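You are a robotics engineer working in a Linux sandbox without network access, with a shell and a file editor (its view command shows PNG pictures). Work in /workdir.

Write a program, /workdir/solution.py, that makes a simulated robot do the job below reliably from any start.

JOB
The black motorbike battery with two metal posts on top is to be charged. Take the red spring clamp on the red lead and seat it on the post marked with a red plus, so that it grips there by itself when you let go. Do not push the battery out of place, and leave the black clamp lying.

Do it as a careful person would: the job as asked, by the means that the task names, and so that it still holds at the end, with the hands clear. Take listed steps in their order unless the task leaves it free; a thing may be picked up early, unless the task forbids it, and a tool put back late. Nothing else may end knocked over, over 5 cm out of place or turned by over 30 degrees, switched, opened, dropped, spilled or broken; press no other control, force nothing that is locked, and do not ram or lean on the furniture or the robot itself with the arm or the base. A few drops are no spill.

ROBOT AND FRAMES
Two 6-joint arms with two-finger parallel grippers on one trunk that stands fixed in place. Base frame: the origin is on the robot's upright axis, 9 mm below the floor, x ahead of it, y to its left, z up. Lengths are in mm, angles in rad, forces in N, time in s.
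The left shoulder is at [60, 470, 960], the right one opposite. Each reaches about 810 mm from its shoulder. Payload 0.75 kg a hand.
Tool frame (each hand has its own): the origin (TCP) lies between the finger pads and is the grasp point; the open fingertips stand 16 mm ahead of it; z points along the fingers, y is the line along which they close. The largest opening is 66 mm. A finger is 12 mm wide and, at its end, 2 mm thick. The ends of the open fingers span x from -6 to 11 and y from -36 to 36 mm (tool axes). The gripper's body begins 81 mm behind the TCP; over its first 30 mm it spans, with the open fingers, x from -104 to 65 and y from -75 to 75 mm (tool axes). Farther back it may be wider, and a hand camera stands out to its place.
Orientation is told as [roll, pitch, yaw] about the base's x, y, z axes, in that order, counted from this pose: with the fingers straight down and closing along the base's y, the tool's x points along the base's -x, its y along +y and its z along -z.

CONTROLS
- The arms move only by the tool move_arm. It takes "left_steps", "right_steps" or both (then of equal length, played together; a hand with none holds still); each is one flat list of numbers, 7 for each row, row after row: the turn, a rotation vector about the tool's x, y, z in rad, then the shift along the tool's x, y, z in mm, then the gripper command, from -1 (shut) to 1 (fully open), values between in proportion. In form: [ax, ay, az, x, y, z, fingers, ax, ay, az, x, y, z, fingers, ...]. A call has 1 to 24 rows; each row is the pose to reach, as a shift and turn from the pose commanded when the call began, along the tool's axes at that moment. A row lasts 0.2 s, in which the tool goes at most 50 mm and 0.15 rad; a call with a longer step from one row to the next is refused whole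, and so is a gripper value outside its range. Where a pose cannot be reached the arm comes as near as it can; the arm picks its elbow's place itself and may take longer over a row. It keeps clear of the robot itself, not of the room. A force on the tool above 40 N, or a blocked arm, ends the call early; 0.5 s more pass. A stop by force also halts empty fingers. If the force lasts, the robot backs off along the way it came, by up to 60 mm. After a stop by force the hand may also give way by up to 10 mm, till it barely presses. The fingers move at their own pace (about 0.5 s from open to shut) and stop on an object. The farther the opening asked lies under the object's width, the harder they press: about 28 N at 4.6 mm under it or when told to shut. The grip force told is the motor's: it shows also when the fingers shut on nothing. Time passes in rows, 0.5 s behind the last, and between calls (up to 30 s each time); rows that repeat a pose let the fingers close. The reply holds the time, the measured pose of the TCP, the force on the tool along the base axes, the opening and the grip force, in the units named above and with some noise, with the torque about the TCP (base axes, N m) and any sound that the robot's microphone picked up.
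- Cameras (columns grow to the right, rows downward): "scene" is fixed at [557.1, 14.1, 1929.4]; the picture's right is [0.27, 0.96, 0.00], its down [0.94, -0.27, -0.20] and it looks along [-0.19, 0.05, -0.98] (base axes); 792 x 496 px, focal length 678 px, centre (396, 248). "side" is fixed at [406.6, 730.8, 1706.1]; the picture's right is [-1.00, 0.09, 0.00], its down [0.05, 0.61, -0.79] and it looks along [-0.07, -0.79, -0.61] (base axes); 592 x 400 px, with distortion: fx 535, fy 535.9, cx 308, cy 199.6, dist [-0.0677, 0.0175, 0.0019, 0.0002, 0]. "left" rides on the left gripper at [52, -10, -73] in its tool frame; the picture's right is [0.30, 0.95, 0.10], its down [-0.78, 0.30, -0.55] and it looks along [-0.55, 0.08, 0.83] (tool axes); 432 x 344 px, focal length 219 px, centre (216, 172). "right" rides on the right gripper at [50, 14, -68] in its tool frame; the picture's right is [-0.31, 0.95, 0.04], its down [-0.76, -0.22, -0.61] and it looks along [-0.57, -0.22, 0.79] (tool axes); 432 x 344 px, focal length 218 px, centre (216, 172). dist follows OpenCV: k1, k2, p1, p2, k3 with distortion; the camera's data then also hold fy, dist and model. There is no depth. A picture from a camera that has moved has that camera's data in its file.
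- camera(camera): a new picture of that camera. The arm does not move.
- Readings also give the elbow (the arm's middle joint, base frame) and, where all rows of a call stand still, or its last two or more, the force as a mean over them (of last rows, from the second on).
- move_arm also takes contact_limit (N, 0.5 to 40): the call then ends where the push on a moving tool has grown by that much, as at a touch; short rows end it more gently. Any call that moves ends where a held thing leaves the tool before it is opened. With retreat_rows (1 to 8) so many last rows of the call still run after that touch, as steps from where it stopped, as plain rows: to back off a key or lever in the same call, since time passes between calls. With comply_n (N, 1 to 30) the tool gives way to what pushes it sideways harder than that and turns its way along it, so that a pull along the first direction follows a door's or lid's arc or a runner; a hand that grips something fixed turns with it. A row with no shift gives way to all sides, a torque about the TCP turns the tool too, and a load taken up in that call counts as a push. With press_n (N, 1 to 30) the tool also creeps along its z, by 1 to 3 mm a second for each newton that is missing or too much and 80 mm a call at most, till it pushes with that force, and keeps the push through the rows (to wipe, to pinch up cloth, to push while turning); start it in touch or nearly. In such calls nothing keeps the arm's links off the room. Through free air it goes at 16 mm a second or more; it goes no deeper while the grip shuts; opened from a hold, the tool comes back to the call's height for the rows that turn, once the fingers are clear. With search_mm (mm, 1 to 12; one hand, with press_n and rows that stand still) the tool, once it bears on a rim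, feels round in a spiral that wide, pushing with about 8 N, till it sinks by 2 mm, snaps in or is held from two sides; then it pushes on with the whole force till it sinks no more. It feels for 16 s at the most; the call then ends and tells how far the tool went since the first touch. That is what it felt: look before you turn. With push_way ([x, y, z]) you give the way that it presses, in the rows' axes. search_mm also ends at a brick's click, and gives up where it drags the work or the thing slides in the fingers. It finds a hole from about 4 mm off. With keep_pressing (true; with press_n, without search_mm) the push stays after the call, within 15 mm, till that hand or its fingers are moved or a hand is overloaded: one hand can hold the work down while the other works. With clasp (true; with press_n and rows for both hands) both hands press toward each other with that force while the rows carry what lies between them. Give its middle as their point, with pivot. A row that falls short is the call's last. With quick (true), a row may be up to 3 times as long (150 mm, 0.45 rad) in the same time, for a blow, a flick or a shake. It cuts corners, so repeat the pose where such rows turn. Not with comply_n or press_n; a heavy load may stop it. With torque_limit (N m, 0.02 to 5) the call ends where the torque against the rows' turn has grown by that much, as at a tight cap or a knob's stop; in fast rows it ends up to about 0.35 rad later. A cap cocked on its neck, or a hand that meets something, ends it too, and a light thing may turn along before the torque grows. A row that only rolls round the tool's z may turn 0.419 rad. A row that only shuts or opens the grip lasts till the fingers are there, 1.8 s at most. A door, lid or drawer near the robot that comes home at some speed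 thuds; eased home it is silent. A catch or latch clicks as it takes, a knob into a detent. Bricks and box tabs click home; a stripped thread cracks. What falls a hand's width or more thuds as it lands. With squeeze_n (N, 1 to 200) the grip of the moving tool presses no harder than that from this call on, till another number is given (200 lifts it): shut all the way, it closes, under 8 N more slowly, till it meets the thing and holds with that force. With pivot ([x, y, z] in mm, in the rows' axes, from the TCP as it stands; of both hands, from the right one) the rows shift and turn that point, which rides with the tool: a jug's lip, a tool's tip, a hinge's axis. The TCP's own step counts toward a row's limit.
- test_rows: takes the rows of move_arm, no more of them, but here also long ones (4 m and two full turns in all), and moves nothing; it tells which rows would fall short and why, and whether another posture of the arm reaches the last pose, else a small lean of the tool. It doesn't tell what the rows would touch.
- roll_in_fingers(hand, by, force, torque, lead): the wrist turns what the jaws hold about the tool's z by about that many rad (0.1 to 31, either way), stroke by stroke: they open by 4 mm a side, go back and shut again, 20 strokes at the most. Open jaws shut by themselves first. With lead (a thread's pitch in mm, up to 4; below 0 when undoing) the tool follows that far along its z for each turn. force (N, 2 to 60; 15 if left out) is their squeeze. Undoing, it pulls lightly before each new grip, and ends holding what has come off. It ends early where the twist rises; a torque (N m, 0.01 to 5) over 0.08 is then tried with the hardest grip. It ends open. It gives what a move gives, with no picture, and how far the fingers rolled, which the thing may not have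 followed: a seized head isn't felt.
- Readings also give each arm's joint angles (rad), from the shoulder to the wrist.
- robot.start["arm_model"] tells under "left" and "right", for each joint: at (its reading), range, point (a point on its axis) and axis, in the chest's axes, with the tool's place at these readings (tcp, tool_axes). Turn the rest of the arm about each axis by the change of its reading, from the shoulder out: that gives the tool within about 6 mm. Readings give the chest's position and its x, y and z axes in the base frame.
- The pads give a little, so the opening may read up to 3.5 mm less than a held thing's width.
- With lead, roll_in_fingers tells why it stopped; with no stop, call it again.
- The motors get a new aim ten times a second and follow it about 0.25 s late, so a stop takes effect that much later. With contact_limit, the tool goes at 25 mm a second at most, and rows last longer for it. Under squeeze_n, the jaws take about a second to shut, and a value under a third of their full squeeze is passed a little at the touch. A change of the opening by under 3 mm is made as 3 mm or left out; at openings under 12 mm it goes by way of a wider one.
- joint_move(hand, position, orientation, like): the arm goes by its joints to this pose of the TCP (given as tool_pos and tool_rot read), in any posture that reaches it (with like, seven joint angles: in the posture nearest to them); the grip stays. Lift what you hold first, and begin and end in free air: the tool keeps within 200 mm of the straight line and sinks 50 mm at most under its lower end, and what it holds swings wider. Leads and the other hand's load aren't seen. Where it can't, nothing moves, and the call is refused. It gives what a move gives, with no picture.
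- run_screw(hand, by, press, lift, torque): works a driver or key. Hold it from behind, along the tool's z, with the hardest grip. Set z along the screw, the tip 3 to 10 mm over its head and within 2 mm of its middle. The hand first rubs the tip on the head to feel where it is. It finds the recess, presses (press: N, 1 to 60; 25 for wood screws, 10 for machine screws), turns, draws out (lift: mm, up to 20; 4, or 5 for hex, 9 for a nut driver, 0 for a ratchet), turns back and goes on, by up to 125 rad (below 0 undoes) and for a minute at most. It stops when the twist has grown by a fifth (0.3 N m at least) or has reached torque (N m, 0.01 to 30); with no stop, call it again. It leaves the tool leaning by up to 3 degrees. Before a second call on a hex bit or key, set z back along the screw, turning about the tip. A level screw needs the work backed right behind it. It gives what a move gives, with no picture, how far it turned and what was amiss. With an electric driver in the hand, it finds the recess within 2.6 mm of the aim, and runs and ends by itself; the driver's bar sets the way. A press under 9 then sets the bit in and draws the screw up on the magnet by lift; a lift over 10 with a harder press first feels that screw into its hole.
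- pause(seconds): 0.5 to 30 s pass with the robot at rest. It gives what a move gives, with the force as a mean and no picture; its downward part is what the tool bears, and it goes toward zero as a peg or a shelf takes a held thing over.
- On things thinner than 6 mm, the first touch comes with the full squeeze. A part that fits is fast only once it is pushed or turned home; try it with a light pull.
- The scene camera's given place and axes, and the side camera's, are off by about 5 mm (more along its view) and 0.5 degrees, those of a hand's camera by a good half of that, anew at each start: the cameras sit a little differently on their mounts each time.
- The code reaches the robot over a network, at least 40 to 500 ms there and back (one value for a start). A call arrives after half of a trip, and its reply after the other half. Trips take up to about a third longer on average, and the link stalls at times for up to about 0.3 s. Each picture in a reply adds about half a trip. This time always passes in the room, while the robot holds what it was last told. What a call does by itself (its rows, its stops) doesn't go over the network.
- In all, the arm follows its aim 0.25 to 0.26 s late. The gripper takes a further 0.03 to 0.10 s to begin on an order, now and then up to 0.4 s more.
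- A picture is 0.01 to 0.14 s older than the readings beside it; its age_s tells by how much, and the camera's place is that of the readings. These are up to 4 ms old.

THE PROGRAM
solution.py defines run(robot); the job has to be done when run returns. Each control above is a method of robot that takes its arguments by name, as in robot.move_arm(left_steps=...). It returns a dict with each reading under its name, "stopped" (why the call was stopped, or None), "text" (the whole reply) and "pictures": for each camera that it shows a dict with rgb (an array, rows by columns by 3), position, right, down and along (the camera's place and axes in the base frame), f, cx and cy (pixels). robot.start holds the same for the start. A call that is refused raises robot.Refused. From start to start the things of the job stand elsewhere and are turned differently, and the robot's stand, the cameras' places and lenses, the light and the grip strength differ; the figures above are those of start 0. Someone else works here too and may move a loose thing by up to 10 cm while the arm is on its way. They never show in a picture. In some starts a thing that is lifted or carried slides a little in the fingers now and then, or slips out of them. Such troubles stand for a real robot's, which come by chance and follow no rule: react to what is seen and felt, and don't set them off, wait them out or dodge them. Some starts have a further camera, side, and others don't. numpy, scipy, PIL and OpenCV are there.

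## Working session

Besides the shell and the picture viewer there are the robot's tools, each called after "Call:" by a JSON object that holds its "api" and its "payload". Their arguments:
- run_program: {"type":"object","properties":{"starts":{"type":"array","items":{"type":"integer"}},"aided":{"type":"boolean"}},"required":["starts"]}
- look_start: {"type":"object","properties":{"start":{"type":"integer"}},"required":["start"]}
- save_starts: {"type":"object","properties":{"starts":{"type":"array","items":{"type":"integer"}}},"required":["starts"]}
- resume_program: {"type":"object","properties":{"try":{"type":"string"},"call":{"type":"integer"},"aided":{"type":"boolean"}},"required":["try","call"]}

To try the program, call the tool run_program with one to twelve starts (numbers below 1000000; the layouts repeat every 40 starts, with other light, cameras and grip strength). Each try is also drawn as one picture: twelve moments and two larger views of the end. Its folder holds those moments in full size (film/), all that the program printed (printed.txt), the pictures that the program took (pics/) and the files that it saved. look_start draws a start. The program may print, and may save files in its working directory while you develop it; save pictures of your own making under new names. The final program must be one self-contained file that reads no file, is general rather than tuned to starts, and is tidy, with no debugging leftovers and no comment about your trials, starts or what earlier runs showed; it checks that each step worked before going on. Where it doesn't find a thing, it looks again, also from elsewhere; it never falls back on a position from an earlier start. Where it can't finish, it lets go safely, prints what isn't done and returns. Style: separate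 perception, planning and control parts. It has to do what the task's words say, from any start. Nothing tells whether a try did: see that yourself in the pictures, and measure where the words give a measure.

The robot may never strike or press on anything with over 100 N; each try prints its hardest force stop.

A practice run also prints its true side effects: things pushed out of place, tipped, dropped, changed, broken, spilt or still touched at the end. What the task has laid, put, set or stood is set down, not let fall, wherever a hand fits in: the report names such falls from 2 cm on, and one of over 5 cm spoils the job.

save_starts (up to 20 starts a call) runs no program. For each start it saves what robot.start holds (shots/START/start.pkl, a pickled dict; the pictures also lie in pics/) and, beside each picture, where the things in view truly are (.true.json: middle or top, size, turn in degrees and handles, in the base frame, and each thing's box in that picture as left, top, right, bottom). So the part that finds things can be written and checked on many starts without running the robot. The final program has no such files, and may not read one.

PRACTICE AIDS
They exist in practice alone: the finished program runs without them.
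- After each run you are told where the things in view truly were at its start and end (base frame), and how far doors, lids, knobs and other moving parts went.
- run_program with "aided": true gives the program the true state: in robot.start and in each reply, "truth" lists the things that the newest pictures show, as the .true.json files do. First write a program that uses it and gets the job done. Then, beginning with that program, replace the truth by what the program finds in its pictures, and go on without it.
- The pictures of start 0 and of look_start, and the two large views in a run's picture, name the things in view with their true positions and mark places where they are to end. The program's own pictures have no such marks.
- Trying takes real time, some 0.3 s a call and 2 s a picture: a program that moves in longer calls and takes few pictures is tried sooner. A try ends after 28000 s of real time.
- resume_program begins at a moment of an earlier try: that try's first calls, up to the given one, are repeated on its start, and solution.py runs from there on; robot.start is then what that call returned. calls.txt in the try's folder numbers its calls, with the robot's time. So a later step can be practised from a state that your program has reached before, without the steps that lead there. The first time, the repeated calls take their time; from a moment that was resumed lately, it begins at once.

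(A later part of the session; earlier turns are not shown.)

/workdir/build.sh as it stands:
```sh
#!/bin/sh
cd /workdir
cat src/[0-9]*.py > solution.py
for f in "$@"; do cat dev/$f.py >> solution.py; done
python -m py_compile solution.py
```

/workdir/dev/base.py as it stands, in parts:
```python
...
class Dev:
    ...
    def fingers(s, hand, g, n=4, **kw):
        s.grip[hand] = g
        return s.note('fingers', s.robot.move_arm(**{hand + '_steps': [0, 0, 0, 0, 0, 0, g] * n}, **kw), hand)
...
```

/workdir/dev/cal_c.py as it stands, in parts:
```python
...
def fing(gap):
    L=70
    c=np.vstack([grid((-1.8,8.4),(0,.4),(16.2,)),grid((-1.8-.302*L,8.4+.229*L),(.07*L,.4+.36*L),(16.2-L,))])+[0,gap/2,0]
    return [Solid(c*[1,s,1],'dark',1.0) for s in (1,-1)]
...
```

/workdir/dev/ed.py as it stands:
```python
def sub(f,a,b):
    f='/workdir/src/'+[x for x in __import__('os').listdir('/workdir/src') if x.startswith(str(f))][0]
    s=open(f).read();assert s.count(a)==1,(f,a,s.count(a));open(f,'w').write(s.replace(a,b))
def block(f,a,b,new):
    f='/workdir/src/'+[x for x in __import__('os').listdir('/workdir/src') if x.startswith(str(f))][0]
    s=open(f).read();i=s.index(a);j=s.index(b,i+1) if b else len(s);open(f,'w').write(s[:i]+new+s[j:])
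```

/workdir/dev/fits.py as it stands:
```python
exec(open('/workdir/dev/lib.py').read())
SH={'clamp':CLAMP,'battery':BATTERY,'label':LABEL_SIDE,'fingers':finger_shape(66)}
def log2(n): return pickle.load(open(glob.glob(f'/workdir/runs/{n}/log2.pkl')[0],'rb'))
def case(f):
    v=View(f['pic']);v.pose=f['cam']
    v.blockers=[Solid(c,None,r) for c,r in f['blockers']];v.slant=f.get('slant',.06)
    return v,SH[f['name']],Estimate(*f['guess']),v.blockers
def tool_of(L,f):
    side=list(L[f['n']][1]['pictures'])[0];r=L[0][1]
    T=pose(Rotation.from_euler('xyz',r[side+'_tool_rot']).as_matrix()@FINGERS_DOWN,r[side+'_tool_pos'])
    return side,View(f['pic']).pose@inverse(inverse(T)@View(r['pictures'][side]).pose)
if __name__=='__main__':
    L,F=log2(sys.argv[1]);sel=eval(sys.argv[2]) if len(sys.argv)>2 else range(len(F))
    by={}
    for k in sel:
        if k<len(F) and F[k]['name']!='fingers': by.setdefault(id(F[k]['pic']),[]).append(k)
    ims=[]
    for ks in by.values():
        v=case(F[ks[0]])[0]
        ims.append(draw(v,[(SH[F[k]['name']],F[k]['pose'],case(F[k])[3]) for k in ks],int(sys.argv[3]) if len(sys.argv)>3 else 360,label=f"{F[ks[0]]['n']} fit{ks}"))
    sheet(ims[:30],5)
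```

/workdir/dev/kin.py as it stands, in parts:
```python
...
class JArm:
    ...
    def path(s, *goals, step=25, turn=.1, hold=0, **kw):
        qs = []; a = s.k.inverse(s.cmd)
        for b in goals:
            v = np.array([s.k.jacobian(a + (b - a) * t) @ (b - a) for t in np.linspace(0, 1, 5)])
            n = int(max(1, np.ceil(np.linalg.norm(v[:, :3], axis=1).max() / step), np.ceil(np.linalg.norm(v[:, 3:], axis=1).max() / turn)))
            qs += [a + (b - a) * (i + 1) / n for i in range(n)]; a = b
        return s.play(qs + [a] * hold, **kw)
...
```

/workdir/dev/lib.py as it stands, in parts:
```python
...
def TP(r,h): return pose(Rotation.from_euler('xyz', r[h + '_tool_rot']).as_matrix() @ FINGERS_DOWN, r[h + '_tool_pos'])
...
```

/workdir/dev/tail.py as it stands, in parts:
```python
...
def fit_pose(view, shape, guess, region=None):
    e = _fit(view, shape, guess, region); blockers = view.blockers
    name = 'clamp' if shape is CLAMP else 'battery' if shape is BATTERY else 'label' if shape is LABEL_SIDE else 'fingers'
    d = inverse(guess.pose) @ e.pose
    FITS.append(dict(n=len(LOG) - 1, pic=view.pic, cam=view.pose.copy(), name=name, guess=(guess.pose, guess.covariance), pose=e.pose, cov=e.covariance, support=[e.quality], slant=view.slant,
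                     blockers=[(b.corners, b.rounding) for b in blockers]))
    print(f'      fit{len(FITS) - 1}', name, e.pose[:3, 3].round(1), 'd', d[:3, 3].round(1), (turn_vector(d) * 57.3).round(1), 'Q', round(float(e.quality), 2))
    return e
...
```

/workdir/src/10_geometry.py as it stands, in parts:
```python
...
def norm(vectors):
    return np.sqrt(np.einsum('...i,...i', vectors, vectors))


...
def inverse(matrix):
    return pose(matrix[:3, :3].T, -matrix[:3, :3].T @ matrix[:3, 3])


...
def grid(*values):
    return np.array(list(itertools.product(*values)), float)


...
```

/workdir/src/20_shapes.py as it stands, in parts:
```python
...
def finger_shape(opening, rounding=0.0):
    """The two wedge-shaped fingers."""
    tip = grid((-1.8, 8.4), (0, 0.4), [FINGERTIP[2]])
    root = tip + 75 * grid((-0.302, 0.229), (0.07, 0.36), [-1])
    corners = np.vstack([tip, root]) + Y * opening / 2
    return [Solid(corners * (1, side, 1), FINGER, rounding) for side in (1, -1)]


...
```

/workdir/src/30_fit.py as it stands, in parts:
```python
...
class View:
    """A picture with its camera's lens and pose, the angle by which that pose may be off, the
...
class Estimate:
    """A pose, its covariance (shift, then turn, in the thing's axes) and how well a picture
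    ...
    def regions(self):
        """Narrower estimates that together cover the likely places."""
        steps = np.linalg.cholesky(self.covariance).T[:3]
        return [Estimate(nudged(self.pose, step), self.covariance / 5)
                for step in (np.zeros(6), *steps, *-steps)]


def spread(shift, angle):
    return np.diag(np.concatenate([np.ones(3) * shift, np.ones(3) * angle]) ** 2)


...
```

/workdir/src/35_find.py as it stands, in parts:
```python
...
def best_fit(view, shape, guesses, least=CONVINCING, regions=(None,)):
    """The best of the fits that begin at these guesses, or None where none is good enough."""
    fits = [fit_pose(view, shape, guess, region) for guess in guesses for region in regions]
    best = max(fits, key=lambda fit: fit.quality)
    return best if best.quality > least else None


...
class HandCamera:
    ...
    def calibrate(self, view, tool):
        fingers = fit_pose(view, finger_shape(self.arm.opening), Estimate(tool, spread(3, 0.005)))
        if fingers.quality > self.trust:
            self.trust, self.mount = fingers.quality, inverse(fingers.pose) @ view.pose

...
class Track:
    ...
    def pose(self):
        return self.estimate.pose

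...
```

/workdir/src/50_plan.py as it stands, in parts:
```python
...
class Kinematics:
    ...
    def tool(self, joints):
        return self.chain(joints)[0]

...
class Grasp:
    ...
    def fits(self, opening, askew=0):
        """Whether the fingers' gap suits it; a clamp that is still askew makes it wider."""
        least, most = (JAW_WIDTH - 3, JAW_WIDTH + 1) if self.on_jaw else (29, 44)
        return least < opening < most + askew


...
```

```bash
cd /workdir; for d in runs/056_* runs/060_* runs/042_* runs/041_*; do echo "$(basename $d): $(grep 'fit[0-9]* fingers' $d/printed.txt | sed 's/.* d \(\[[^]]*\]\).* Q /\1/' | tr -s ' ' | head -4| tr '\n' ' ')"; done
```

```text
056_start400: [ 0.2 1.5 -3.2]0.79 [ 1.3 -3.6 -0.7]0.84 [ 0.1 1.5 -2.9]0.98 
056_start405: [-1.5 -0.1 2.1]0.8 [-1.6 -3.6 0.9]0.95 [-1.5 -0.2 2.3]0.89 [ 3.3 1.9 -7.4]0.7 
056_start409: [-1.5 3.8 -5.6]0.84 [ 0.7 0.3 -0.2]0.95 [-1.5 3.8 -5.3]0.86 [-1.4 3.8 -5.7]0.84 
056_start410: [ 1.5 -0.9 -5.1]0.82 [ 2.8 -2.7 3.1]0.86 [ 1.4 -0.9 -5.1]0.99 [ 2.9 -2.8 2.7]0.83 
056_start413: [ 0.3 0.1 -0.5]0.81 [ 3.3 -2.3 0.5]0.75 [ 0.2 0.1 -0.2]0.52 [ 0.3 0.1 -0.3]0.87 
056_start415: [ 1.7 2. -6.9]0.82 [ 5. -0.6 -0.9]0.84 [ 1.7 2. -6.8]0.86 [-1. 0.3 -0.3]0.67 
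056_start418: [-6.1 0.2 6.4]0.78 [1.6 2.1 2.9]0.91 [-6.1 0.2 6.4]0.99 
056_start419: [ 2.3 -0.8 -2.3]0.95 [ 2. 1.1 -2.2]0.91 
056_start422: [ 2.6 0.5 -3.6]0.9 [0.4 1.1 0.2]0.86 
056_start430: [ 3.6 1.5 -3.4]0.92 [-1.8 1.3 -2.2]0.94 
056_start435: [2.4 2.3 0.7]0.92 [ 3.3 -1.4 -3.8]0.98 
056_start437: [-1.9 2.8 -3.2]0.85 [ 4.1 -2.8 -3.4]0.89 [-1.9 2.8 -3.1]0.82 [ 2.7 -2.4 -0.1]0.68 
060_start441: [-0.3 -0.1 0.5]0.91 [-0.1 -2.8 2.8]0.84 [-0.1 -2.9 2.9]0.8 [-0. -2.8 2.7]0.8 
060_start442: [0.3 2.1 0.7]0.8 [ 3.6 -0.1 -4.5]0.92 [0.3 2.1 0.8]0.85 [0.2 2. 0.8]0.74 
060_start443: [-0.4 3. -0.5]0.8 [ 2.7 2.2 -3.7]0.97 [-0.4 2.9 -0.5]0.85 [-0.3 2.9 -0.9]0.83 
060_start444: [1.5 4.3 3.9]0.81 [ 0.2 3.1 -1.2]0.94 [1.5 4.2 4. ]0.83 [1.4 4.2 4.2]0.83 
060_start445: [-0.4 1.1 -3.1]0.8 [-1. 1.8 -0. ]0.98 [-0.4 1.1 -3. ]0.87 [-2.4 -0.3 2. ]0.69 
060_start446: [-0.9 1.7 6.1]0.54 [ 2. -1.6 1.5]0.77 [ 1. -0.1 1.7]0.4 [ 1.9 -0.8 -0.1]0.45 
060_start447: [-2.8 -1.7 0.2]0.87 [-0.6 -2.3 3.1]0.83 [-2.9 -1.7 0.4]0.92 
060_start448: [ 2.1 1.3 -5.9]0.79 [4. 1.7 0.8]0.96 [ 2.1 1.3 -5.9]0.76 [ 0.5 0. -1.4]0.71 
060_start451: [-1.7 1. -4.1]0.88 [1. 0.4 1.2]0.99 [-1.7 0.9 -4. ]0.82 [-1.5 0.9 -4.6]0.79 
060_start452: [ 3.7 2.7 -6.4]0.98 [0.7 4. 0.4]0.91 
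060_start454: [ 0. 3.4 -0.9]0.89 [ 1.8 1.7 -3.2]0.96 [-0.1 3.4 -0.8]0.86 [ 0.1 3.4 -1.4]0.87 
060_start471: [ 1.2 3.1 -6.7]0.84 [ 0.3 -3. -5.8]0.96 [ 1.3 3. -6.8]0.69 [ 1.2 3.1 -6.6]0.86 
042_start30: 
042_start31: 
042_start32: 
042_start33: 
042_start34: 
042_start35: 
042_start36: 
042_start37: 
042_start38: 
042_start39: 
041_start209: [-0.5 -0. -0.3]0.91 [ 3.9 -1.2 -0.6]0.97 
041_start210: [-3.2 3. -3.4]0.81 [-0.7 -1.7 0.8]0.85 [-3.2 3. -3.2]0.72 [-3.1 2.9 -3.6]0.75 
041_start218: [ 1.3 0.9 -1.1]0.71 [-0.6 0.5 3.8]0.81 [ 1.3 0.8 -1.1]0.96 [ 4.1 -1.4 -6.9]0.79 
041_start219: [ 0.4 1.5 -5.8]0.91 [0.9 0.2 3.8]0.83 [1. 0.1 3.9]0.86 [0.9 0.1 3.8]0.76 
041_start222: [-1.1 4.2 -1.7]0.95 [ 1.4 0.2 -0.6]0.79 
041_start223: [-2. 2.7 -1. ]0.82 [ 0.1 1.1 -2.1]0.92 [-2.1 2.7 -0.9]0.83 [-2.2 2.7 -0.7]0.81 
041_start224: [ 1. 3.3 -3.1]0.89 [ 8.6 1.9 -0.2]0.7 [ 1. 3.2 -3. ]0.9 [ 0. 2.9 -0.9]0.61 
041_start225: [-0.9 1. -2.2]0.98 [2.8 2. 0.9]0.85 [2.9 2. 0.8]0.69 [2.8 2. 1.1]0.79 
041_start226: [-2.4 -0.3 2.9]0.85 [ 1.2 -1.2 -3.2]0.91 [-2.5 -0.4 3.2]0.82 [-2.5 -0.4 2.9]0.84 
041_start227: [-2.1 0.6 4.2]0.75 [1.5 0.2 1.4]0.8 [-2.1 0.6 4.2]0.78 [-2.1 0.6 4.2]0.76 
041_start228: [ 2.4 0.1 -5.6]0.95 [-2. 2.5 2.8]0.92 
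041_start229: [ 2.3 -0.3 -3.4]0.94 [ 0.6 -2.3 2. ]0.88 [ 0.6 -2.3 2. ]0.88 [ 0.6 -2.3 2. ]0.85 
```

View /tmp/a.png

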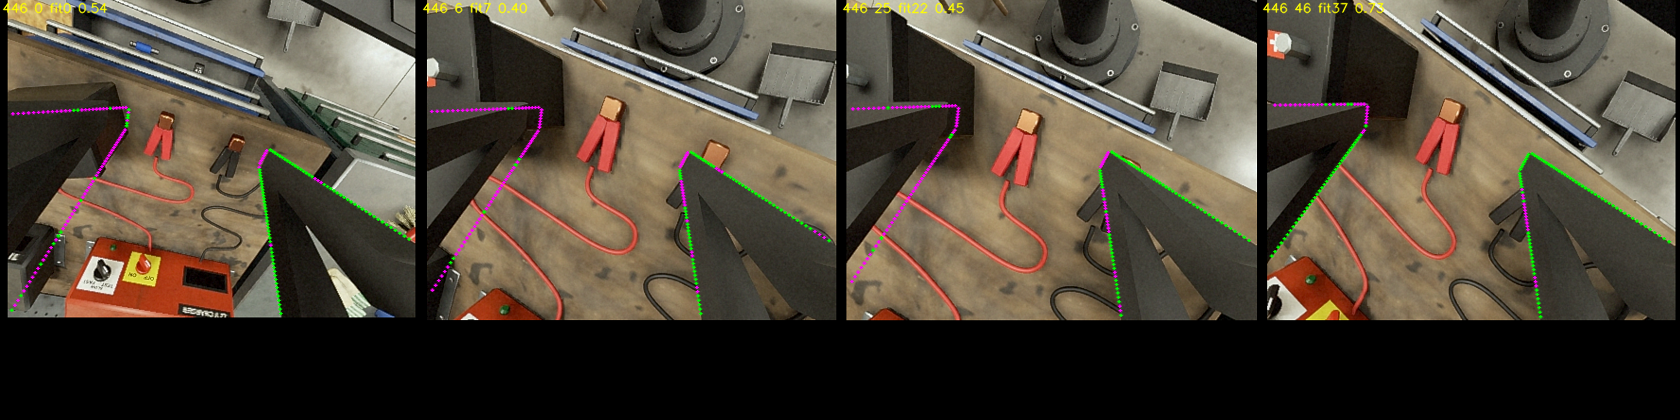

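```bash
cd /workdir; cat dev/lib.py | head -50; cat dev/tail.py; ls shots | wc -l; ls runs/*/log2.pkl | wc -l
```

```text
import glob,pickle,sys,json,time
for _f in sorted(glob.glob('/workdir/src/[0-9]*.py')): exec(compile(open(_f).read(),_f,'exec'))
from PIL import Image
np.set_printoptions(precision=2,suppress=True,linewidth=200)
def TP(r,h): return pose(Rotation.from_euler('xyz', r[h + '_tool_rot']).as_matrix() @ FINGERS_DOWN, r[h + '_tool_pos'])
def shot(s): return pickle.load(open(f'/workdir/shots/{s}/start.pkl','rb'))
def log(n): return pickle.load(open(glob.glob(f'/workdir/runs/{n}*/log.pkl' if '_' not in n else f'/workdir/runs/{n}/log.pkl')[0],'rb'))
def pics(n,cam):
    out={};last={}
    for i,(t,r) in enumerate(log(n)):
        last={**last,**r}
        if cam in r.get('pictures',{}): out[i]=(r['pictures'][cam],last)
    return out
def draw(view,items,size=400,pad=12,label='',box_=None):
    ols=[]
    for sh,w,*b in items:
        view.blockers=list(b[0]) if b else [];ols.append(Outline(view,sh,w))
    P=np.vstack([o.pixels for o in ols])
    if len(P)==0: P=np.array([[0,0],view.size])
    c=(P.min(0)+P.max(0))/2;r=(P.max(0)-P.min(0)).max()/2+pad
    if box_ is not None: c,r=np.array(box_[:2]),box_[2]
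    k=size/2/r
    M=np.array([[k,0,size/2-k*c[0]],[0,k,size/2-k*c[1]]])
    im=cv2.warpAffine(((view.rgb/255)**.8*255).astype('u1'),M,(size,size),flags=cv2.INTER_CUBIC)
    for o in ols:
        if not len(o.pixels): continue
        off,f=o.measure(view,1.5)
        for p,g in zip(o.pixels,f&(abs(off)<1)):
            q=(M@[*p,1]*16).astype(int);cv2.circle(im,(int(q[0]),int(q[1])),18,(0,255,0) if g else (255,0,255),-1,cv2.LINE_AA,4)
    cv2.putText(im,label,(2,12),0,.42,(255,255,0),1,cv2.LINE_AA)
    return im
def sheet(ims,cols,f='/tmp/a.png'):
    ims=list(ims)
    while len(ims)%cols: ims.append(ims[0]*0)
    Image.fromarray(np.vstack([np.hstack(ims[i:i+cols]) for i in range(0,len(ims),cols)])).save(f)
def calibrate(make,p0,sig,cases,iters=6,search=True):
    """cases: (view, guess, blockers, extra). Shared shape parameters, one pose a picture."""
    p=np.array(p0,float);sig=np.array(sig,float)
    W=[fit_pose(v,make(p,x),g,b).pose for v,g,b,x in cases]
    for it in range(iters):
        reach=max(1.5,4-it*.5)
        H=np.diag(1/sig**2);G=-(p-p0)/sig**2;keep=[];res=[]
        for (v,g,b,x),w in zip(cases,W):
            o=Outline(v,make(p,x),w,b);off,f=o.measure(v,reach);wt=f/(1+(off/(.3*reach))**2)
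            A=np.einsum('pi,pij->pj',o.normals,o.motion);B=[]
            for k in range(len(p)):
                d=sig[k]*1e-3;q=p.copy();q[k]+=d;o2=Outline(v,make(q,x),w,b)
                D=o2.pixels[None]-o.pixels[:,None];j=norm(D).argmin(1);D=D[np.arange(len(j)),j]
                wt=wt*(norm(D)<.05);B.append((D*o.normals).sum(1)/d)
            B=np.array(B).T;Pi=np.linalg.inv(g.covariance);c=inverse(g.pose)@w


# ---------------------------------------------------------------- development only
import pickle, time, traceback
np.set_printoptions(precision=2, suppress=True, linewidth=200)
_run, _fit = run, fit_pose
FITS = []
def fit_pose(view, shape, guess, region=None):
    e = _fit(view, shape, guess, region); blockers = view.blockers
    name = 'clamp' if shape is CLAMP else 'battery' if shape is BATTERY else 'label' if shape is LABEL_SIDE else 'fingers'
    d = inverse(guess.pose) @ e.pose
    FITS.append(dict(n=len(LOG) - 1, pic=view.pic, cam=view.pose.copy(), name=name, guess=(guess.pose, guess.covariance), pose=e.pose, cov=e.covariance, support=[e.quality], slant=view.slant,
                     blockers=[(b.corners, b.rounding) for b in blockers]))
    print(f'      fit{len(FITS) - 1}', name, e.pose[:3, 3].round(1), 'd', d[:3, 3].round(1), (turn_vector(d) * 57.3).round(1), 'Q', round(float(e.quality), 2))
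    return e
_vinit = View.__init__
def _vi(self, picture):
    _vinit(self, picture); self.pic = picture
View.__init__ = _vi
LOG = []
class Proxy:
    def __init__(s, robot):
        s.r = robot; s.start = robot.start; s.Refused = robot.Refused; LOG.append(('start', robot.start))
    def move_arm(s, **kw):
        r = s.r.move_arm(**kw); LOG.append(('move', r)); h = 'left' if 'left_steps' in kw else 'right'
        who = [f.name for f in traceback.extract_stack()][-5:-2]
        print(len(LOG) - 1, h[0], '>'.join(w for w in who if w != 'glide'), r['clock'], r[h + '_tool_pos'], 'e,w', round(r[h + '_joint angles'][3] - .197, 2), r[h + '_joint angles'][5], 'F', r.get(h + '_mean force', r[h + '_force']), 'gap', r[h + '_finger_gap'], r['stopped'] or '', r.get('heard', ''))
        return r
    def camera(s, **kw):
        r = s.r.camera(**kw); LOG.append(('cam', r))
        print(len(LOG) - 1, 'cam', kw['camera'], *[(t['centre'], t['yaw'], t['tilt']) for t in r.get('truth', []) if t['name'] in ('charging clamp', 'motorbike battery') and (t['name'][0] == 'm' or t['centre'][2] > 915)])
        return r
    def __getattr__(s, k): return getattr(s.r, k)
def run(robot):
    try: _run(Proxy(robot))
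    finally:
        print('cpu', time.process_time())
        print(' ' * 4000)
        pickle.dump((LOG, FITS), open('log2.pkl', 'wb'))
46
157
```

```bash
cd /workdir; export OMP_NUM_THREADS=1 OPENBLAS_NUM_THREADS=1; cat > dev/t_fing.py <<'E'
exec(open('/workdir/dev/fits.py').read().split("if __name__")[0])
import os
from multiprocessing import Pool
if not os.path.exists('/tmp/fing.pkl'):
    G={}
    for p in sorted(glob.glob('/workdir/runs/*/log2.pkl')):
        run=p.split('/')[-2];s=int(run.split('start')[1])
        try: L,F=pickle.load(open(p,'rb'))
        except Exception as e: continue
        st=L[0][1]
        if st.get('clock',0)>0.5: continue
        for h in ('left','right'):
            T=TP(st,h);given=inverse(T)@View(st['pictures'][h]).pose
            views=[(st['pictures'][h],st[h+'_finger_gap'])];gap=st[h+'_finger_gap']
            for t,r in L[1:]:
                gap=r.get(h+'_finger_gap',gap)
                if t=='cam' and h in r['pictures'] and gap>63: views.append((r['pictures'][h],gap));break
            if len(views)>1: G[s,h]=(given,views)
    pickle.dump(G,open('/tmp/fing.pkl','wb'))
G=pickle.load(open('/tmp/fing.pkl','rb'))
def job(k):
    given,views=G[k];out={}
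    for i,(p,gap) in enumerate(views):
        v=View(p);tool=v.pose@inverse(given);sh=finger_shape(gap)
        def res(f): return (f.quality,(inverse(tool)@f.pose)[:3,3])
        g=Estimate(tool,spread(3,.005));w=Estimate(tool,spread(5,.005))
        t=time.process_time()
        out['A',i]=[res(fit_pose(v,sh,g))];out['t',i]=time.process_time()-t
        out['B',i]=[res(fit_pose(v,sh,g,r)) for r in g.regions()]
        out['C',i]=[res(fit_pose(v,sh,g,r)) for r in w.regions()]
        out['D',i]=[res(fit_pose(v,sh,g,Estimate(tool@pose(place=d),spread(2,.005)))) for d in grid((-3,3),(-3,3),(-4,4))]
    return k,out
if __name__=='__main__':
    print(len(G))
    R=dict(Pool(2).map(job,list(G)));pickle.dump(R,open('/tmp/fingR.pkl','wb'))
E
time python dev/t_fing.py
```

```text
116
real	6m14.328s
user	11m52.653s
sys	0m2.632s
```

```bash
cd /workdir; cat > /tmp/an.py <<'E'
import pickle,numpy as np
np.set_printoptions(precision=1,suppress=True)
R=pickle.load(open('/tmp/fingR.pkl','rb'))
refs=[]
bad={m:[0,0,0] for m in 'ABCD'}
for k,o in R.items():
    allf=[f for (m,i),v in o.items() if m!='t' for f in v]
    q,ref=max(allf,key=lambda f:f[0]);refs.append((q,*ref))
    for m in 'ABCD':
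        b=[max(o[m,i],key=lambda f:f[0]) for i in (0,1)];b.append(max(b,key=lambda f:f[0]))
        for j,f in enumerate(b):
            if np.linalg.norm(f[1]-ref)>1.5:
                bad[m][j]+=1
                if j==2 or (j==0): print(k,m,j,round(f[0],2),f[1],'ref',round(q,2),ref)
refs=np.array(refs);print(bad,np.mean([o['t',0] for o in R.values()]))
for h in ('left','right'):
    r=refs[[k[1]==h for k in R]];print(h,r.mean(0),r.std(0),r.min(0),r.max(0));print(np.corrcoef(r[:,1:].T))
print(np.sort(refs[:,0])[:12]*100)
E
python /tmp/an.py
```

```text
(16, 'left') B 0 0.66 [ 2.6 -1.1 -2.8] ref 0.93 [ 3.5 -2.3 -5.7]
(45, 'left') B 0 0.58 [ 4.4 -1.6 -3.9] ref 0.89 [  6.9  -0.2 -11.4]
(45, 'left') B 2 0.62 [ 4.1 -1.8 -3. ] ref 0.89 [  6.9  -0.2 -11.4]
(138, 'left') A 0 0.5 [-0.1  5.   0.5] ref 0.96 [ 4.3  0.9 -9.6]
(138, 'left') B 0 0.53 [ 5.7  1.2 -1.2] ref 0.96 [ 4.3  0.9 -9.6]
(138, 'left') B 2 0.7 [ 1.7 -1.1 -2.5] ref 0.96 [ 4.3  0.9 -9.6]
(446, 'left') A 0 0.54 [-0.9  1.7  6.1] ref 0.83 [ 4.6 -2.9 -5.9]
(446, 'left') A 2 0.54 [-0.9  1.7  6.1] ref 0.83 [ 4.6 -2.9 -5.9]
(446, 'left') B 0 0.56 [ 2.4 -1.1 -1.3] ref 0.83 [ 4.6 -2.9 -5.9]
(446, 'left') B 2 0.56 [ 2.4 -1.1 -1.3] ref 0.83 [ 4.6 -2.9 -5.9]
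{'A': [2, 9, 1], 'B': [4, 8, 3], 'C': [0, 3, 0], 'D': [0, 6, 0]} 0.13379388181034618
left [ 0.9  0.1  1.6 -1.4] [0.1 2.3 1.9 3.3] [  0.7  -6.1  -3.5 -11.4] [1.  7.  5.5 6.4]
[[ 1.  -0.2 -0.6]
 [-0.2  1.   0.1]
 [-0.6  0.1  1. ]]
right [0.9 0.3 0.7 1.2] [0.  2.6 2.  3.1] [ 0.8 -5.2 -2.8 -4.7] [1.  6.1 4.7 7.1]
[[ 1.  -0.2 -0.7]
 [-0.2  1.   0.2]
 [-0.7  0.2  1. ]]
[71.5 72.3 75.5 77.  77.9 78.6 78.7 80.6 80.8 81.5 81.9 82. ]
```

```bash
cd /workdir; cat > /tmp/e.py <<'E'
exec(open('dev/ed.py').read())
sub(35,'''        fingers = fit_pose(view, finger_shape(self.arm.opening), Estimate(tool, spread(3, 0.005)))
        if fingers.quality > self.trust:
''','''        guess, wider = (Estimate(tool, spread(shift, 0.005)) for shift in (3, 5))
        shape = finger_shape(self.arm.opening)
        if fingers := best_fit(view, shape, [guess], self.trust, [guess, *wider.regions()]):
''')
E
python3 /tmp/e.py; ./build.sh tail
```

```text
(no output)
```

Call:
{"api": "run_program", "payload": {"starts": [446,456,457,460,461,463,464,465,466,467,468,469]}}

```text
start 446: the program ran to its end; ended at 111 s after 41 calls; force stops 0; side effects: none; picture: runs/061_start446/film.png
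truly, at the start (base frame, mm): charging clamp middle [440.0, 164.0, 884.0], turned -88.0 degrees; motorbike battery middle [450.0, 26.0, 945.0], turned 115.0 degrees; charging clamp middle [436.0, 284.0, 884.0], turned -88.0 degrees; battery pack middle [477.0, -231.0, 903.0], turned -105.0 degrees; red charging lead middle [597.0, 137.0, 880.0]; black charging lead middle [555.0, 363.0, 880.0]; battery pack middle [608.0, -222.0, 903.0], turned -90.0 degrees
truly, at the end (base frame, mm): charging clamp middle [427.0, 75.0, 1056.0], turned -110.0 degrees; motorbike battery middle [450.0, 26.0, 945.0], turned 115.0 degrees; charging clamp middle [436.0, 284.0, 884.0], turned -88.0 degrees; clean spark plug middle [559.0, -411.0, 886.0], turned 44.0 degrees; black charging lead middle [555.0, 363.0, 880.0]; sooty spark plug middle [570.0, -589.0, 886.0], turned 27.0 degrees; battery pack middle [477.0, -231.0, 903.0], turned -105.0 degrees
truly, parts that move: battery charger switch turns from 0 (shut) to 90 (open) degrees: 0 at the start, 0 to 0 on the way, 0 at the end; charger mode dial turns from 0 (shut) to 90 (open) degrees: 0 at the start, 0 to 0 on the way, 0 at the end; electrics bench first drawer slides from 0 (shut) to 440 (open) mm: 0 at the start, 0 to 0 on the way, 0 at the end; electrics bench second drawer slides from 0 (shut) to 440 (open) mm: 0 at the start, 0 to 0 on the way, 0 at the end; electrics bench third drawer slides from 0 (shut) to 440 (open) mm: 74.1 at the start, 74.1 to 74.1 on the way, 74.1 at the end; tool pack charger switch turns from 0 (shut) to 90 (open) degrees: 0 at the start, 0 to 0 on the way, 0 at the end

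start 456: the program ran to its end; ended at 98 s after 42 calls; force stops 0; side effects: none; picture: runs/061_start456/film.png
truly, at the start (base frame, mm): charging clamp middle [356.0, 177.0, 893.0], turned -84.0 degrees; motorbike battery middle [470.0, 39.0, 953.0], turned 87.0 degrees; charging clamp middle [344.0, 296.0, 893.0], turned -84.0 degrees; clean spark plug middle [466.0, -473.0, 894.0], turned 83.0 degrees; sooty spark plug middle [558.0, -507.0, 894.0], turned 26.0 degrees; black charging lead middle [467.0, 395.0, 888.0]; red charging lead middle [562.0, 154.0, 889.0]; battery pack middle [423.0, -201.0, 911.0], turned -55.0 degrees; charger mode dial middle [635.0, 167.0, 970.0], turned to 0.0 degrees (shut 0.0, open 90.0); battery charger switch middle [627.0, 240.0, 942.0], turned to 0.0 degrees (shut 0.0, open 90.0); battery pack middle [558.0, -210.0, 911.0], turned -72.0 degrees
truly, at the end (base frame, mm): charging clamp middle [472.0, 92.0, 1064.0], turned -108.0 degrees; motorbike battery middle [470.0, 39.0, 953.0], turned 87.0 degrees; clean spark plug middle [466.0, -473.0, 894.0], turned 83.0 degrees; black charging lead middle [467.0, 395.0, 888.0]; charging clamp middle [344.0, 296.0, 893.0], turned -84.0 degrees; sooty spark plug middle [558.0, -507.0, 894.0], turned 26.0 degrees; battery pack middle [423.0, -201.0, 911.0], turned -55.0 degrees; battery pack middle [558.0, -210.0, 911.0], turned -72.0 degrees
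truly, parts that move: charger mode dial turns from 0 (shut) to 90 (open) degrees: 0 at the start, 0 to 0 on the way, 0 at the end; battery charger switch turns from 0 (shut) to 90 (open) degrees: 0 at the start, 0 to 0 on the way, 0 at the end; electrics bench first drawer slides from 0 (shut) to 440 (open) mm: 0 at the start, 0 to 0 on the way, 0 at the end; electrics bench second drawer slides from 0 (shut) to 440 (open) mm: 0 at the start, 0 to 0 on the way, 0 at the end; tool pack charger switch turns from 0 (shut) to 90 (open) degrees: 0 at the start, 0 to 0 on the way, 0 at the end; electrics bench third drawer slides from 0 (shut) to 440 (open) mm: 0 at the start, 0 to 0 on the way, 0 at the end

start 457: the program ran to its end; ended at 101 s after 41 calls; force stops 0; side effects: none; picture: runs/061_start457/film.png
truly, at the start (base frame, mm): charging clamp middle [344.0, 96.0, 879.0], turned -91.0 degrees; motorbike battery middle [396.0, -13.0, 939.0], turned -9.0 degrees; charging clamp middle [345.0, 216.0, 879.0], turned -91.0 degrees; battery pack middle [355.0, -292.0, 897.0], turned -71.0 degrees; black charging lead middle [457.0, 263.0, 875.0]; red charging lead middle [506.0, 55.0, 875.0]; battery pack middle [490.0, -295.0, 897.0], turned -85.0 degrees; battery charger switch middle [620.0, 127.0, 928.0], turned to 0.0 degrees (shut 0.0, open 90.0); charger mode dial middle [619.0, 54.0, 956.0], turned to 0.0 degrees (shut 0.0, open 90.0); tool pack charger switch middle [615.0, -223.0, 928.0], turned to 0.0 degrees (shut 0.0, open 90.0)
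truly, at the end (base frame, mm): charging clamp middle [449.0, -21.0, 1051.0], turned -169.0 degrees; motorbike battery middle [396.0, -13.0, 939.0], turned -9.0 degrees; clean spark plug middle [464.0, -521.0, 880.0], turned 36.0 degrees; battery pack middle [355.0, -292.0, 897.0], turned -71.0 degrees; hand brush middle [383.0, 735.0, 910.0], turned -96.0 degrees; sooty spark plug middle [465.0, -607.0, 880.0], turned 19.0 degrees; battery pack middle [490.0, -295.0, 897.0], turned -85.0 degrees; black charging lead middle [457.0, 263.0, 875.0]; charging clamp middle [345.0, 216.0, 879.0], turned -91.0 degrees; spark plug tester switch middle [609.0, -593.0, 928.0], turned to 0.0 degrees (shut 0.0, open 90.0); spark plug tester hood middle [706.0, -570.0, 1048.0], turned to -0.0 degrees (shut 0.0, open 100.0)
truly, parts that move: battery charger switch turns from 0 (shut) to 90 (open) degrees: 0 at the start, 0 to 0 on the way, 0 at the end; charger mode dial turns from 0 (shut) to 90 (open) degrees: 0 at the start, 0 to 0 on the way, 0 at the end; tool pack charger switch turns from 0 (shut) to 90 (open) degrees: 0 at the start, 0 to 0 on the way, 0 at the end; spark plug tester switch turns from 0 (shut) to 90 (open) degrees: 0 at the start, 0 to 0 on the way, 0 at the end; spark plug tester hood turns from 0 (shut) to 100 (open) degrees: -0 at the start, -0 to -0 on the way, -0 at the end; electrics bench first drawer slides from 0 (shut) to 440 (open) mm: 0 at the start, 0 to 0 on the way, 0 at the end; electrics bench second drawer slides from 0 (shut) to 440 (open) mm: 0 at the start, 0 to 0 on the way, 0 at the end; electrics bench third drawer slides from 0 (shut) to 440 (open) mm: 0 at the start, 0 to 0 on the way, 0 at the end

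start 460: the program ran to its end; ended at 121 s after 45 calls; force stops 0; side effects: none; picture: runs/061_start460/film.png
truly, at the start (base frame, mm): charging clamp middle [389.0, 103.0, 896.0], turned -85.0 degrees; motorbike battery middle [464.0, -16.0, 957.0], turned -135.0 degrees; charging clamp middle [379.0, 222.0, 896.0], turned -85.0 degrees; battery pack middle [451.0, -270.0, 915.0], turned -90.0 degrees; black charging lead middle [485.0, 283.0, 892.0]; battery pack middle [580.0, -282.0, 915.0], turned -76.0 degrees; red charging lead middle [595.0, 74.0, 892.0]
truly, at the end (base frame, mm): charging clamp middle [425.0, -55.0, 1069.0], turned -120.0 degrees; motorbike battery middle [464.0, -16.0, 957.0], turned -135.0 degrees; battery pack middle [451.0, -270.0, 915.0], turned -90.0 degrees; clean spark plug middle [555.0, -479.0, 898.0], turned 25.0 degrees; black charging lead middle [485.0, 283.0, 892.0]; charging clamp middle [379.0, 222.0, 896.0], turned -85.0 degrees; sooty spark plug middle [579.0, -584.0, 898.0], turned 25.0 degrees; battery pack middle [580.0, -282.0, 915.0], turned -76.0 degrees
truly, parts that move: charger mode dial turns from 0 (shut) to 90 (open) degrees: 0 at the start, 0 to 0 on the way, 0 at the end; battery charger switch turns from 0 (shut) to 90 (open) degrees: 0 at the start, 0 to 0 on the way, 0 at the end; electrics bench first drawer slides from 0 (shut) to 440 (open) mm: 0 at the start, 0 to 0 on the way, 0 at the end; electrics bench second drawer slides from 0 (shut) to 440 (open) mm: 68.2 at the start, 68.2 to 68.2 on the way, 68.2 at the end; tool pack charger switch turns from 0 (shut) to 90 (open) degrees: 0 at the start, 0 to 0 on the way, 0 at the end

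start 461: the program ran to its end; ended at 92 s after 41 calls; force stops 0; side effects: none; picture: runs/061_start461/film.png
truly, at the start (base frame, mm): charging clamp middle [383.0, 152.0, 885.0], turned -91.0 degrees; motorbike battery middle [399.0, -16.0, 946.0], turned 120.0 degrees; charging clamp middle [385.0, 272.0, 885.0], turned -91.0 degrees; clean spark plug middle [473.0, -402.0, 887.0], turned 33.0 degrees; sooty spark plug middle [478.0, -609.0, 887.0], turned -40.0 degrees; battery pack middle [411.0, -235.0, 904.0], turned -92.0 degrees; red charging lead middle [531.0, 113.0, 881.0]; black charging lead middle [526.0, 337.0, 881.0]; battery pack middle [529.0, -260.0, 904.0], turned -99.0 degrees; spark plug tester switch middle [645.0, -539.0, 935.0], turned to 0.0 degrees (shut 0.0, open 90.0); charger mode dial middle [658.0, 108.0, 963.0], turned to 0.0 degrees (shut 0.0, open 90.0); battery charger switch middle [659.0, 181.0, 935.0], turned to 0.0 degrees (shut 0.0, open 90.0); spark plug tester test button middle [646.0, -619.0, 918.0], slid to -0.0 (shut 0.0, open 5.0)
truly, at the end (base frame, mm): charging clamp middle [372.0, 31.0, 1057.0], turned -119.0 degrees; motorbike battery middle [399.0, -15.0, 946.0], turned 120.0 degrees; clean spark plug middle [473.0, -402.0, 887.0], turned 33.0 degrees; sooty spark plug middle [478.0, -609.0, 887.0], turned -40.0 degrees; battery pack middle [411.0, -235.0, 904.0], turned -92.0 degrees; charging clamp middle [385.0, 272.0, 885.0], turned -91.0 degrees; battery pack middle [529.0, -260.0, 904.0], turned -99.0 degrees; black charging lead middle [526.0, 337.0, 881.0]; spark plug tester switch middle [645.0, -539.0, 935.0], turned to 0.0 degrees (shut 0.0, open 90.0);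 spark plug tester test button middle [646.0, -619.0, 918.0], slid to -0.0 (shut 0.0, open 5.0)
truly, parts that move: spark plug tester switch turns from 0 (shut) to 90 (open) degrees: 0 at the start, 0 to 0 on the way, 0 at the end; charger mode dial turns from 0 (shut) to 90 (open) degrees: 0 at the start, 0 to 0 on the way, 0 at the end; battery charger switch turns from 0 (shut) to 90 (open) degrees: 0 at the start, 0 to 0 on the way, 0 at the end; spark plug tester test button slides from 0 (shut) to 5 (open) mm: -0 at the start, -0 to -0 on the way, -0 at the end; electrics bench first drawer slides from 0 (shut) to 440 (open) mm: 0 at the start, 0 to 0 on the way, 0 at the end; electrics bench second drawer slides from 0 (shut) to 440 (open) mm: 0 at the start, 0 to 0 on the way, 0 at the end; tool pack charger switch turns from 0 (shut) to 90 (open) degrees: 0 at the start, 0 to 0 on the way, 0 at the end; electrics bench third drawer slides from 0 (shut) to 440 (open) mm: 78 at the start, 78 to 78 on the way, 78 at the end

start 463: the program ran to its end; ended at 106 s after 42 calls; force stops 0; side effects: none; picture: runs/061_start463/film.png
truly, at the start (base frame, mm): charging clamp middle [514.0, 160.0, 891.0], turned -93.0 degrees; motorbike battery middle [591.0, -105.0, 952.0], turned -172.0 degrees; battery pack middle [527.0, -236.0, 910.0], turned -97.0 degrees; charging clamp middle [521.0, 280.0, 891.0], turned -93.0 degrees
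truly, at the end (base frame, mm): charging clamp middle [538.0, -112.0, 1063.0], turned -117.0 degrees; motorbike battery middle [591.0, -105.0, 952.0], turned -172.0 degrees; clean spark plug middle [550.0, -393.0, 893.0], turned -22.0 degrees; charging clamp middle [521.0, 280.0, 891.0], turned -93.0 degrees; sooty spark plug middle [606.0, -547.0, 893.0], turned 17.0 degrees; battery pack middle [527.0, -236.0, 910.0], turned -97.0 degrees
truly, parts that move: battery charger switch turns from 0 (shut) to 90 (open) degrees: 0 at the start, 0 to 0 on the way, 0 at the end; charger mode dial turns from 0 (shut) to 90 (open) degrees: 0 at the start, 0 to 0 on the way, 0 at the end; electrics bench first drawer slides from 0 (shut) to 440 (open) mm: 0 at the start, 0 to 0 on the way, 0 at the end; electrics bench second drawer slides from 0 (shut) to 440 (open) mm: 0 at the start, 0 to 0 on the way, 0 at the end; electrics bench third drawer slides from 0 (shut) to 440 (open) mm: 0 at the start, 0 to 0 on the way, 0 at the end; tool pack charger switch turns from 0 (shut) to 90 (open) degrees: 0 at the start, 0 to 0 on the way, 0 at the end

start 464: the program ran to its end; ended at 129 s after 47 calls; force stops 0; side effects: none; picture: runs/061_start464/film.png
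truly, at the start (base frame, mm): charging clamp middle [432.0, 98.0, 892.0], turned -94.0 degrees; motorbike battery middle [497.0, -88.0, 953.0], turned 94.0 degrees; charging clamp middle [441.0, 217.0, 892.0], turned -94.0 degrees; battery pack middle [419.0, -290.0, 911.0], turned -47.0 degrees; black charging lead middle [548.0, 271.0, 888.0]; red charging lead middle [599.0, 47.0, 888.0]; battery pack middle [562.0, -313.0, 911.0], turned -67.0 degrees
truly, at the end (base frame, mm): charging clamp middle [494.0, -34.0, 1064.0], turned -111.0 degrees; motorbike battery middle [497.0, -88.0, 953.0], turned 94.0 degrees; clean spark plug middle [451.0, -459.0, 894.0], turned -8.0 degrees; battery pack middle [419.0, -290.0, 911.0], turned -47.0 degrees; hand brush middle [509.0, 733.0, 924.0], turned -99.0 degrees; sooty spark plug middle [512.0, -611.0, 894.0], turned 16.0 degrees; charging clamp middle [441.0, 217.0, 892.0], turned -94.0 degrees; battery pack middle [562.0, -313.0, 911.0], turned -67.0 degrees; black charging lead middle [548.0, 271.0, 888.0]
truly, parts that move: battery charger switch turns from 0 (shut) to 90 (open) degrees: 0 at the start, 0 to 0 on the way, 0 at the end; charger mode dial turns from 0 (shut) to 90 (open) degrees: 0 at the start, 0 to 0 on the way, 0 at the end; electrics bench first drawer slides from 0 (shut) to 440 (open) mm: 0 at the start, 0 to 0 on the way, 0 at the end; electrics bench second drawer slides from 0 (shut) to 440 (open) mm: 0 at the start, 0 to 0 on the way, 0 at the end; tool pack charger switch turns from 0 (shut) to 90 (open) degrees: 0 at the start, 0 to 0 on the way, 0 at the end; electrics bench third drawer slides from 0 (shut) to 440 (open) mm: 0 at the start, 0 to 0 on the way, 0 at the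 end

start 465: the program ran to its end; ended at 77 s after 37 calls; force stops 0; side effects: none; picture: runs/061_start465/film.png
truly, at the start (base frame, mm): charging clamp middle [527.0, -426.0, 885.0], turned -138.0 degrees; motorbike battery middle [396.0, -598.0, 945.0], turned -43.0 degrees; battery pack middle [253.0, -696.0, 903.0], turned 178.0 degrees; charging clamp middle [616.0, -346.0, 885.0], turned -138.0 degrees
truly, at the end (base frame, mm): charging clamp middle [436.0, -635.0, 1057.0], turned -67.0 degrees; motorbike battery middle [396.0, -598.0, 945.0], turned -43.0 degrees; red charging lead middle [535.0, -612.0, 964.0]; battery pack middle [253.0, -696.0, 903.0], turned 178.0 degrees; battery pack middle [315.0, -806.0, 903.0], turned -172.0 degrees
truly, parts that move: charger mode dial turns from 0 (shut) to 90 (open) degrees: 0 at the start, 0 to 0 on the way, 0 at the end; battery charger switch turns from 0 (shut) to 90 (open) degrees: 0 at the start, 0 to 0 on the way, 0 at the end; electrics bench first drawer slides from 0 (shut) to 440 (open) mm: 0 at the start, 0 to 0 on the way, 0 at the end; electrics bench second drawer slides from 0 (shut) to 440 (open) mm: 0 at the start, 0 to 0 on the way, 0 at the end; tool pack charger switch turns from 0 (shut) to 90 (open) degrees: 0 at the start, 0 to 0 on the way, 0 at the end; electrics bench third drawer slides from 0 (shut) to 440 (open) mm: 33.5 at the start, 33.5 to 33.5 on the way, 33.5 at the end

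start 466: the program ran to its end; ended at 283 s after 118 calls; force stops 0; side effects: none; picture: runs/061_start466/film.png
truly, at the start (base frame, mm): charging clamp middle [447.0, 74.0, 895.0], turned -96.0 degrees; motorbike battery middle [493.0, -32.0, 956.0], turned 158.0 degrees; charging clamp middle [459.0, 194.0, 895.0], turned -96.0 degrees; battery pack middle [435.0, -312.0, 914.0], turned -88.0 degrees
truly, at the end (base frame, mm): charging clamp middle [443.0, -11.0, 1067.0], turned -118.0 degrees; motorbike battery middle [493.0, -32.0, 956.0], turned 158.0 degrees; clean spark plug middle [422.0, -543.0, 897.0], turned 57.0 degrees; battery pack middle [435.0, -312.0, 914.0], turned -88.0 degrees; hand brush middle [539.0, 708.0, 927.0], turned -101.0 degrees; battery pack middle [569.0, -332.0, 914.0], turned -58.0 degrees; sooty spark plug middle [535.0, -660.0, 897.0], turned -20.0 degrees; charging clamp middle [459.0, 194.0, 895.0], turned -96.0 degrees
truly, parts that move: battery charger switch turns from 0 (shut) to 90 (open) degrees: 0 at the start, 0 to 0 on the way, 0 at the end; charger mode dial turns from 0 (shut) to 90 (open) degrees: 0 at the start, 0 to 0 on the way, 0 at the end; electrics bench first drawer slides from 0 (shut) to 440 (open) mm: 29.2 at the start, 29.2 to 29.2 on the way, 29.2 at the end; electrics bench second drawer slides from 0 (shut) to 440 (open) mm: 0 at the start, 0 to 0 on the way, 0 at the end; electrics bench third drawer slides from 0 (shut) to 440 (open) mm: 0 at the start, 0 to 0 on the way, 0 at the end; tool pack charger switch turns from 0 (shut) to 90 (open) degrees: 0 at the start, 0 to 0 on the way, 0 at the end

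start 467: the program ran to its end; ended at 155 s after 67 calls; force stops 0; side effects: none; picture: runs/061_start467/film.png
truly, at the start (base frame, mm): charging clamp middle [416.0, 105.0, 882.0], turned -94.0 degrees; motorbike battery middle [403.0, -51.0, 942.0], turned 163.0 degrees; charging clamp middle [424.0, 225.0, 882.0], turned -94.0 degrees; battery pack middle [414.0, -294.0, 900.0], turned -123.0 degrees; screwdriver middle [367.0, 58.0, 746.0], turned -92.0 degrees; battery pack middle [535.0, -307.0, 900.0], turned -102.0 degrees; red charging lead middle [590.0, 49.0, 878.0]; black charging lead middle [571.0, 283.0, 877.0]
truly, at the end (base frame, mm): charging clamp middle [352.0, -36.0, 1053.0], turned -111.0 degrees; motorbike battery middle [403.0, -51.0, 942.0], turned 163.0 degrees; sooty spark plug middle [449.0, -588.0, 883.0], turned 55.0 degrees; battery pack middle [414.0, -294.0, 900.0], turned -123.0 degrees; clean spark plug middle [508.0, -490.0, 883.0], turned -23.0 degrees; battery pack middle [535.0, -307.0, 900.0], turned -102.0 degrees; charging clamp middle [424.0, 225.0, 882.0], turned -94.0 degrees; spark plug tester switch middle [646.0, -596.0, 931.0], turned to 0.0 degrees (shut 0.0, open 90.0)
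truly, parts that move: spark plug tester switch turns from 0 (shut) to 90 (open) degrees: 0 at the start, 0 to 0 on the way, 0 at the end; electrics bench first drawer slides from 0 (shut) to 440 (open) mm: 68.8 at the start, 68.8 to 68.8 on the way, 68.8 at the end; charger mode dial turns from 0 (shut) to 90 (open) degrees: 0 at the start, 0 to 0 on the way, 0 at the end; battery charger switch turns from 0 (shut) to 90 (open) degrees: 0 at the start, 0 to 0 on the way, 0 at the end; electrics bench second drawer slides from 0 (shut) to 440 (open) mm: 70.2 at the start, 70.2 to 70.2 on the way, 70.2 at the end; tool pack charger switch turns from 0 (shut) to 90 (open) degrees: 0 at the start, 0 to 0 on the way, 0 at the end

start 468: the program ran to its end; ended at 137 s after 53 calls; force stops 0; side effects: none; picture: runs/061_start468/film.png
truly, at the start (base frame, mm): charging clamp middle [453.0, 231.0, 880.0], turned -97.0 degrees; motorbike battery middle [417.0, 110.0, 940.0], turned -91.0 degrees; charging clamp middle [467.0, 350.0, 880.0], turned -97.0 degrees; sooty spark plug middle [499.0, -480.0, 881.0], turned 13.0 degrees; clean spark plug middle [439.0, -319.0, 881.0], turned -44.0 degrees; tail lamp bulb middle [427.0, -733.0, 883.0], turned -37.0 degrees; black charging lead middle [592.0, 390.0, 876.0]; spark plug tester switch middle [644.0, -482.0, 929.0], turned to 0.0 degrees (shut 0.0, open 90.0); battery pack middle [423.0, -164.0, 898.0], turned -46.0 degrees; spark plug tester test button middle [638.0, -562.0, 912.0], slid to -0.0 (shut 0.0, open 5.0); red charging lead middle [646.0, 160.0, 876.0]
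truly, at the end (base frame, mm): charging clamp middle [416.0, 56.0, 1052.0], turned -111.0 degrees; motorbike battery middle [417.0, 110.0, 940.0], turned -91.0 degrees; sooty spark plug middle [499.0, -480.0, 881.0], turned 13.0 degrees; clean spark plug middle [439.0, -319.0, 881.0], turned -44.0 degrees; charging clamp middle [467.0, 350.0, 880.0], turned -97.0 degrees; tail lamp bulb middle [427.0, -733.0, 883.0], turned -37.0 degrees; spark plug tester switch middle [644.0, -482.0, 929.0], turned to 0.0 degrees (shut 0.0, open 90.0); battery pack middle [423.0, -164.0, 898.0], turned -46.0 degrees; spark plug tester test button middle [638.0, -562.0, 912.0], slid to -0.0 (shut 0.0, open 5.0); black charging lead middle [592.0, 390.0, 876.0]
truly, parts that move: spark plug tester switch turns from 0 (shut) to 90 (open) degrees: 0 at the start, 0 to 0 on the way, 0 at the end; spark plug tester test button slides from 0 (shut) to 5 (open) mm: -0 at the start, -0 to -0 on the way, -0 at the end; battery charger switch turns from 0 (shut) to 90 (open) degrees: 0 at the start, 0 to 0 on the way, 0 at the end; charger mode dial turns from 0 (shut) to 90 (open) degrees: 0 at the start, 0 to 0 on the way, 0 at the end; electrics bench first drawer slides from 0 (shut) to 440 (open) mm: 45.1 at the start, 45.1 to 45.1 on the way, 45.1 at the end; electrics bench second drawer slides from 0 (shut) to 440 (open) mm: 0 at the start, 0 to 0 on the way, 0 at the end; electrics bench third drawer slides from 0 (shut) to 440 (open) mm: 0 at the start, 0 to 0 on the way, 0 at the end; tool pack charger switch turns from 0 (shut) to 90 (open) degrees: 0 at the start, 0 to 0 on the way, 0 at the end

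start 469: the program ran to its end; ended at 100 s after 42 calls; force stops 0; side effects: none; picture: runs/061_start469/film.png
truly, at the start (base frame, mm): charging clamp middle [532.0, -422.0, 891.0], turned -129.0 degrees; motorbike battery middle [514.0, -673.0, 954.0], turned -64.0 degrees; charging clamp middle [607.0, -328.0, 891.0], turned -129.0 degrees
truly, at the end (base frame, mm): charging clamp middle [531.0, -724.0, 1065.0], turned -91.0 degrees; motorbike battery middle [513.0, -673.0, 954.0], turned -64.0 degrees; battery pack middle [311.0, -733.0, 910.0], turned -125.0 degrees; red charging lead middle [611.0, -640.0, 971.0]; charging clamp middle [607.0, -328.0, 891.0], turned -129.0 degrees
truly, parts that move: charger mode dial turns from 0 (shut) to 90 (open) degrees: 0 at the start, 0 to 0 on the way, 0 at the end; electrics bench first drawer slides from 0 (shut) to 440 (open) mm: 58.9 at the start, 58.9 to 58.9 on the way, 58.9 at the end; battery charger switch turns from 0 (shut) to 90 (open) degrees: 0 at the start, 0 to 0 on the way, 0 at the end; electrics bench second drawer slides from 0 (shut) to 440 (open) mm: 32.8 at the start, 32.8 to 32.8 on the way, 32.8 at the end; tool pack charger switch turns from 0 (shut) to 90 (open) degrees: 0 at the start, 0 to 0 on the way, 0 at the end; electrics bench third drawer slides from 0 (shut) to 440 (open) mm: 0 at the start, 0 to 0 on the way, 0 at the end; injectors drawer slides from 0 (shut) to 133 (open) mm: 25.7 at the start, 25.7 to 25.7 on the way, 25.7 at the end; clips drawer slides from 0 (shut) to 133 (open) mm: 0 at the start, 0 to 0 on the way, 0 at the end
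```

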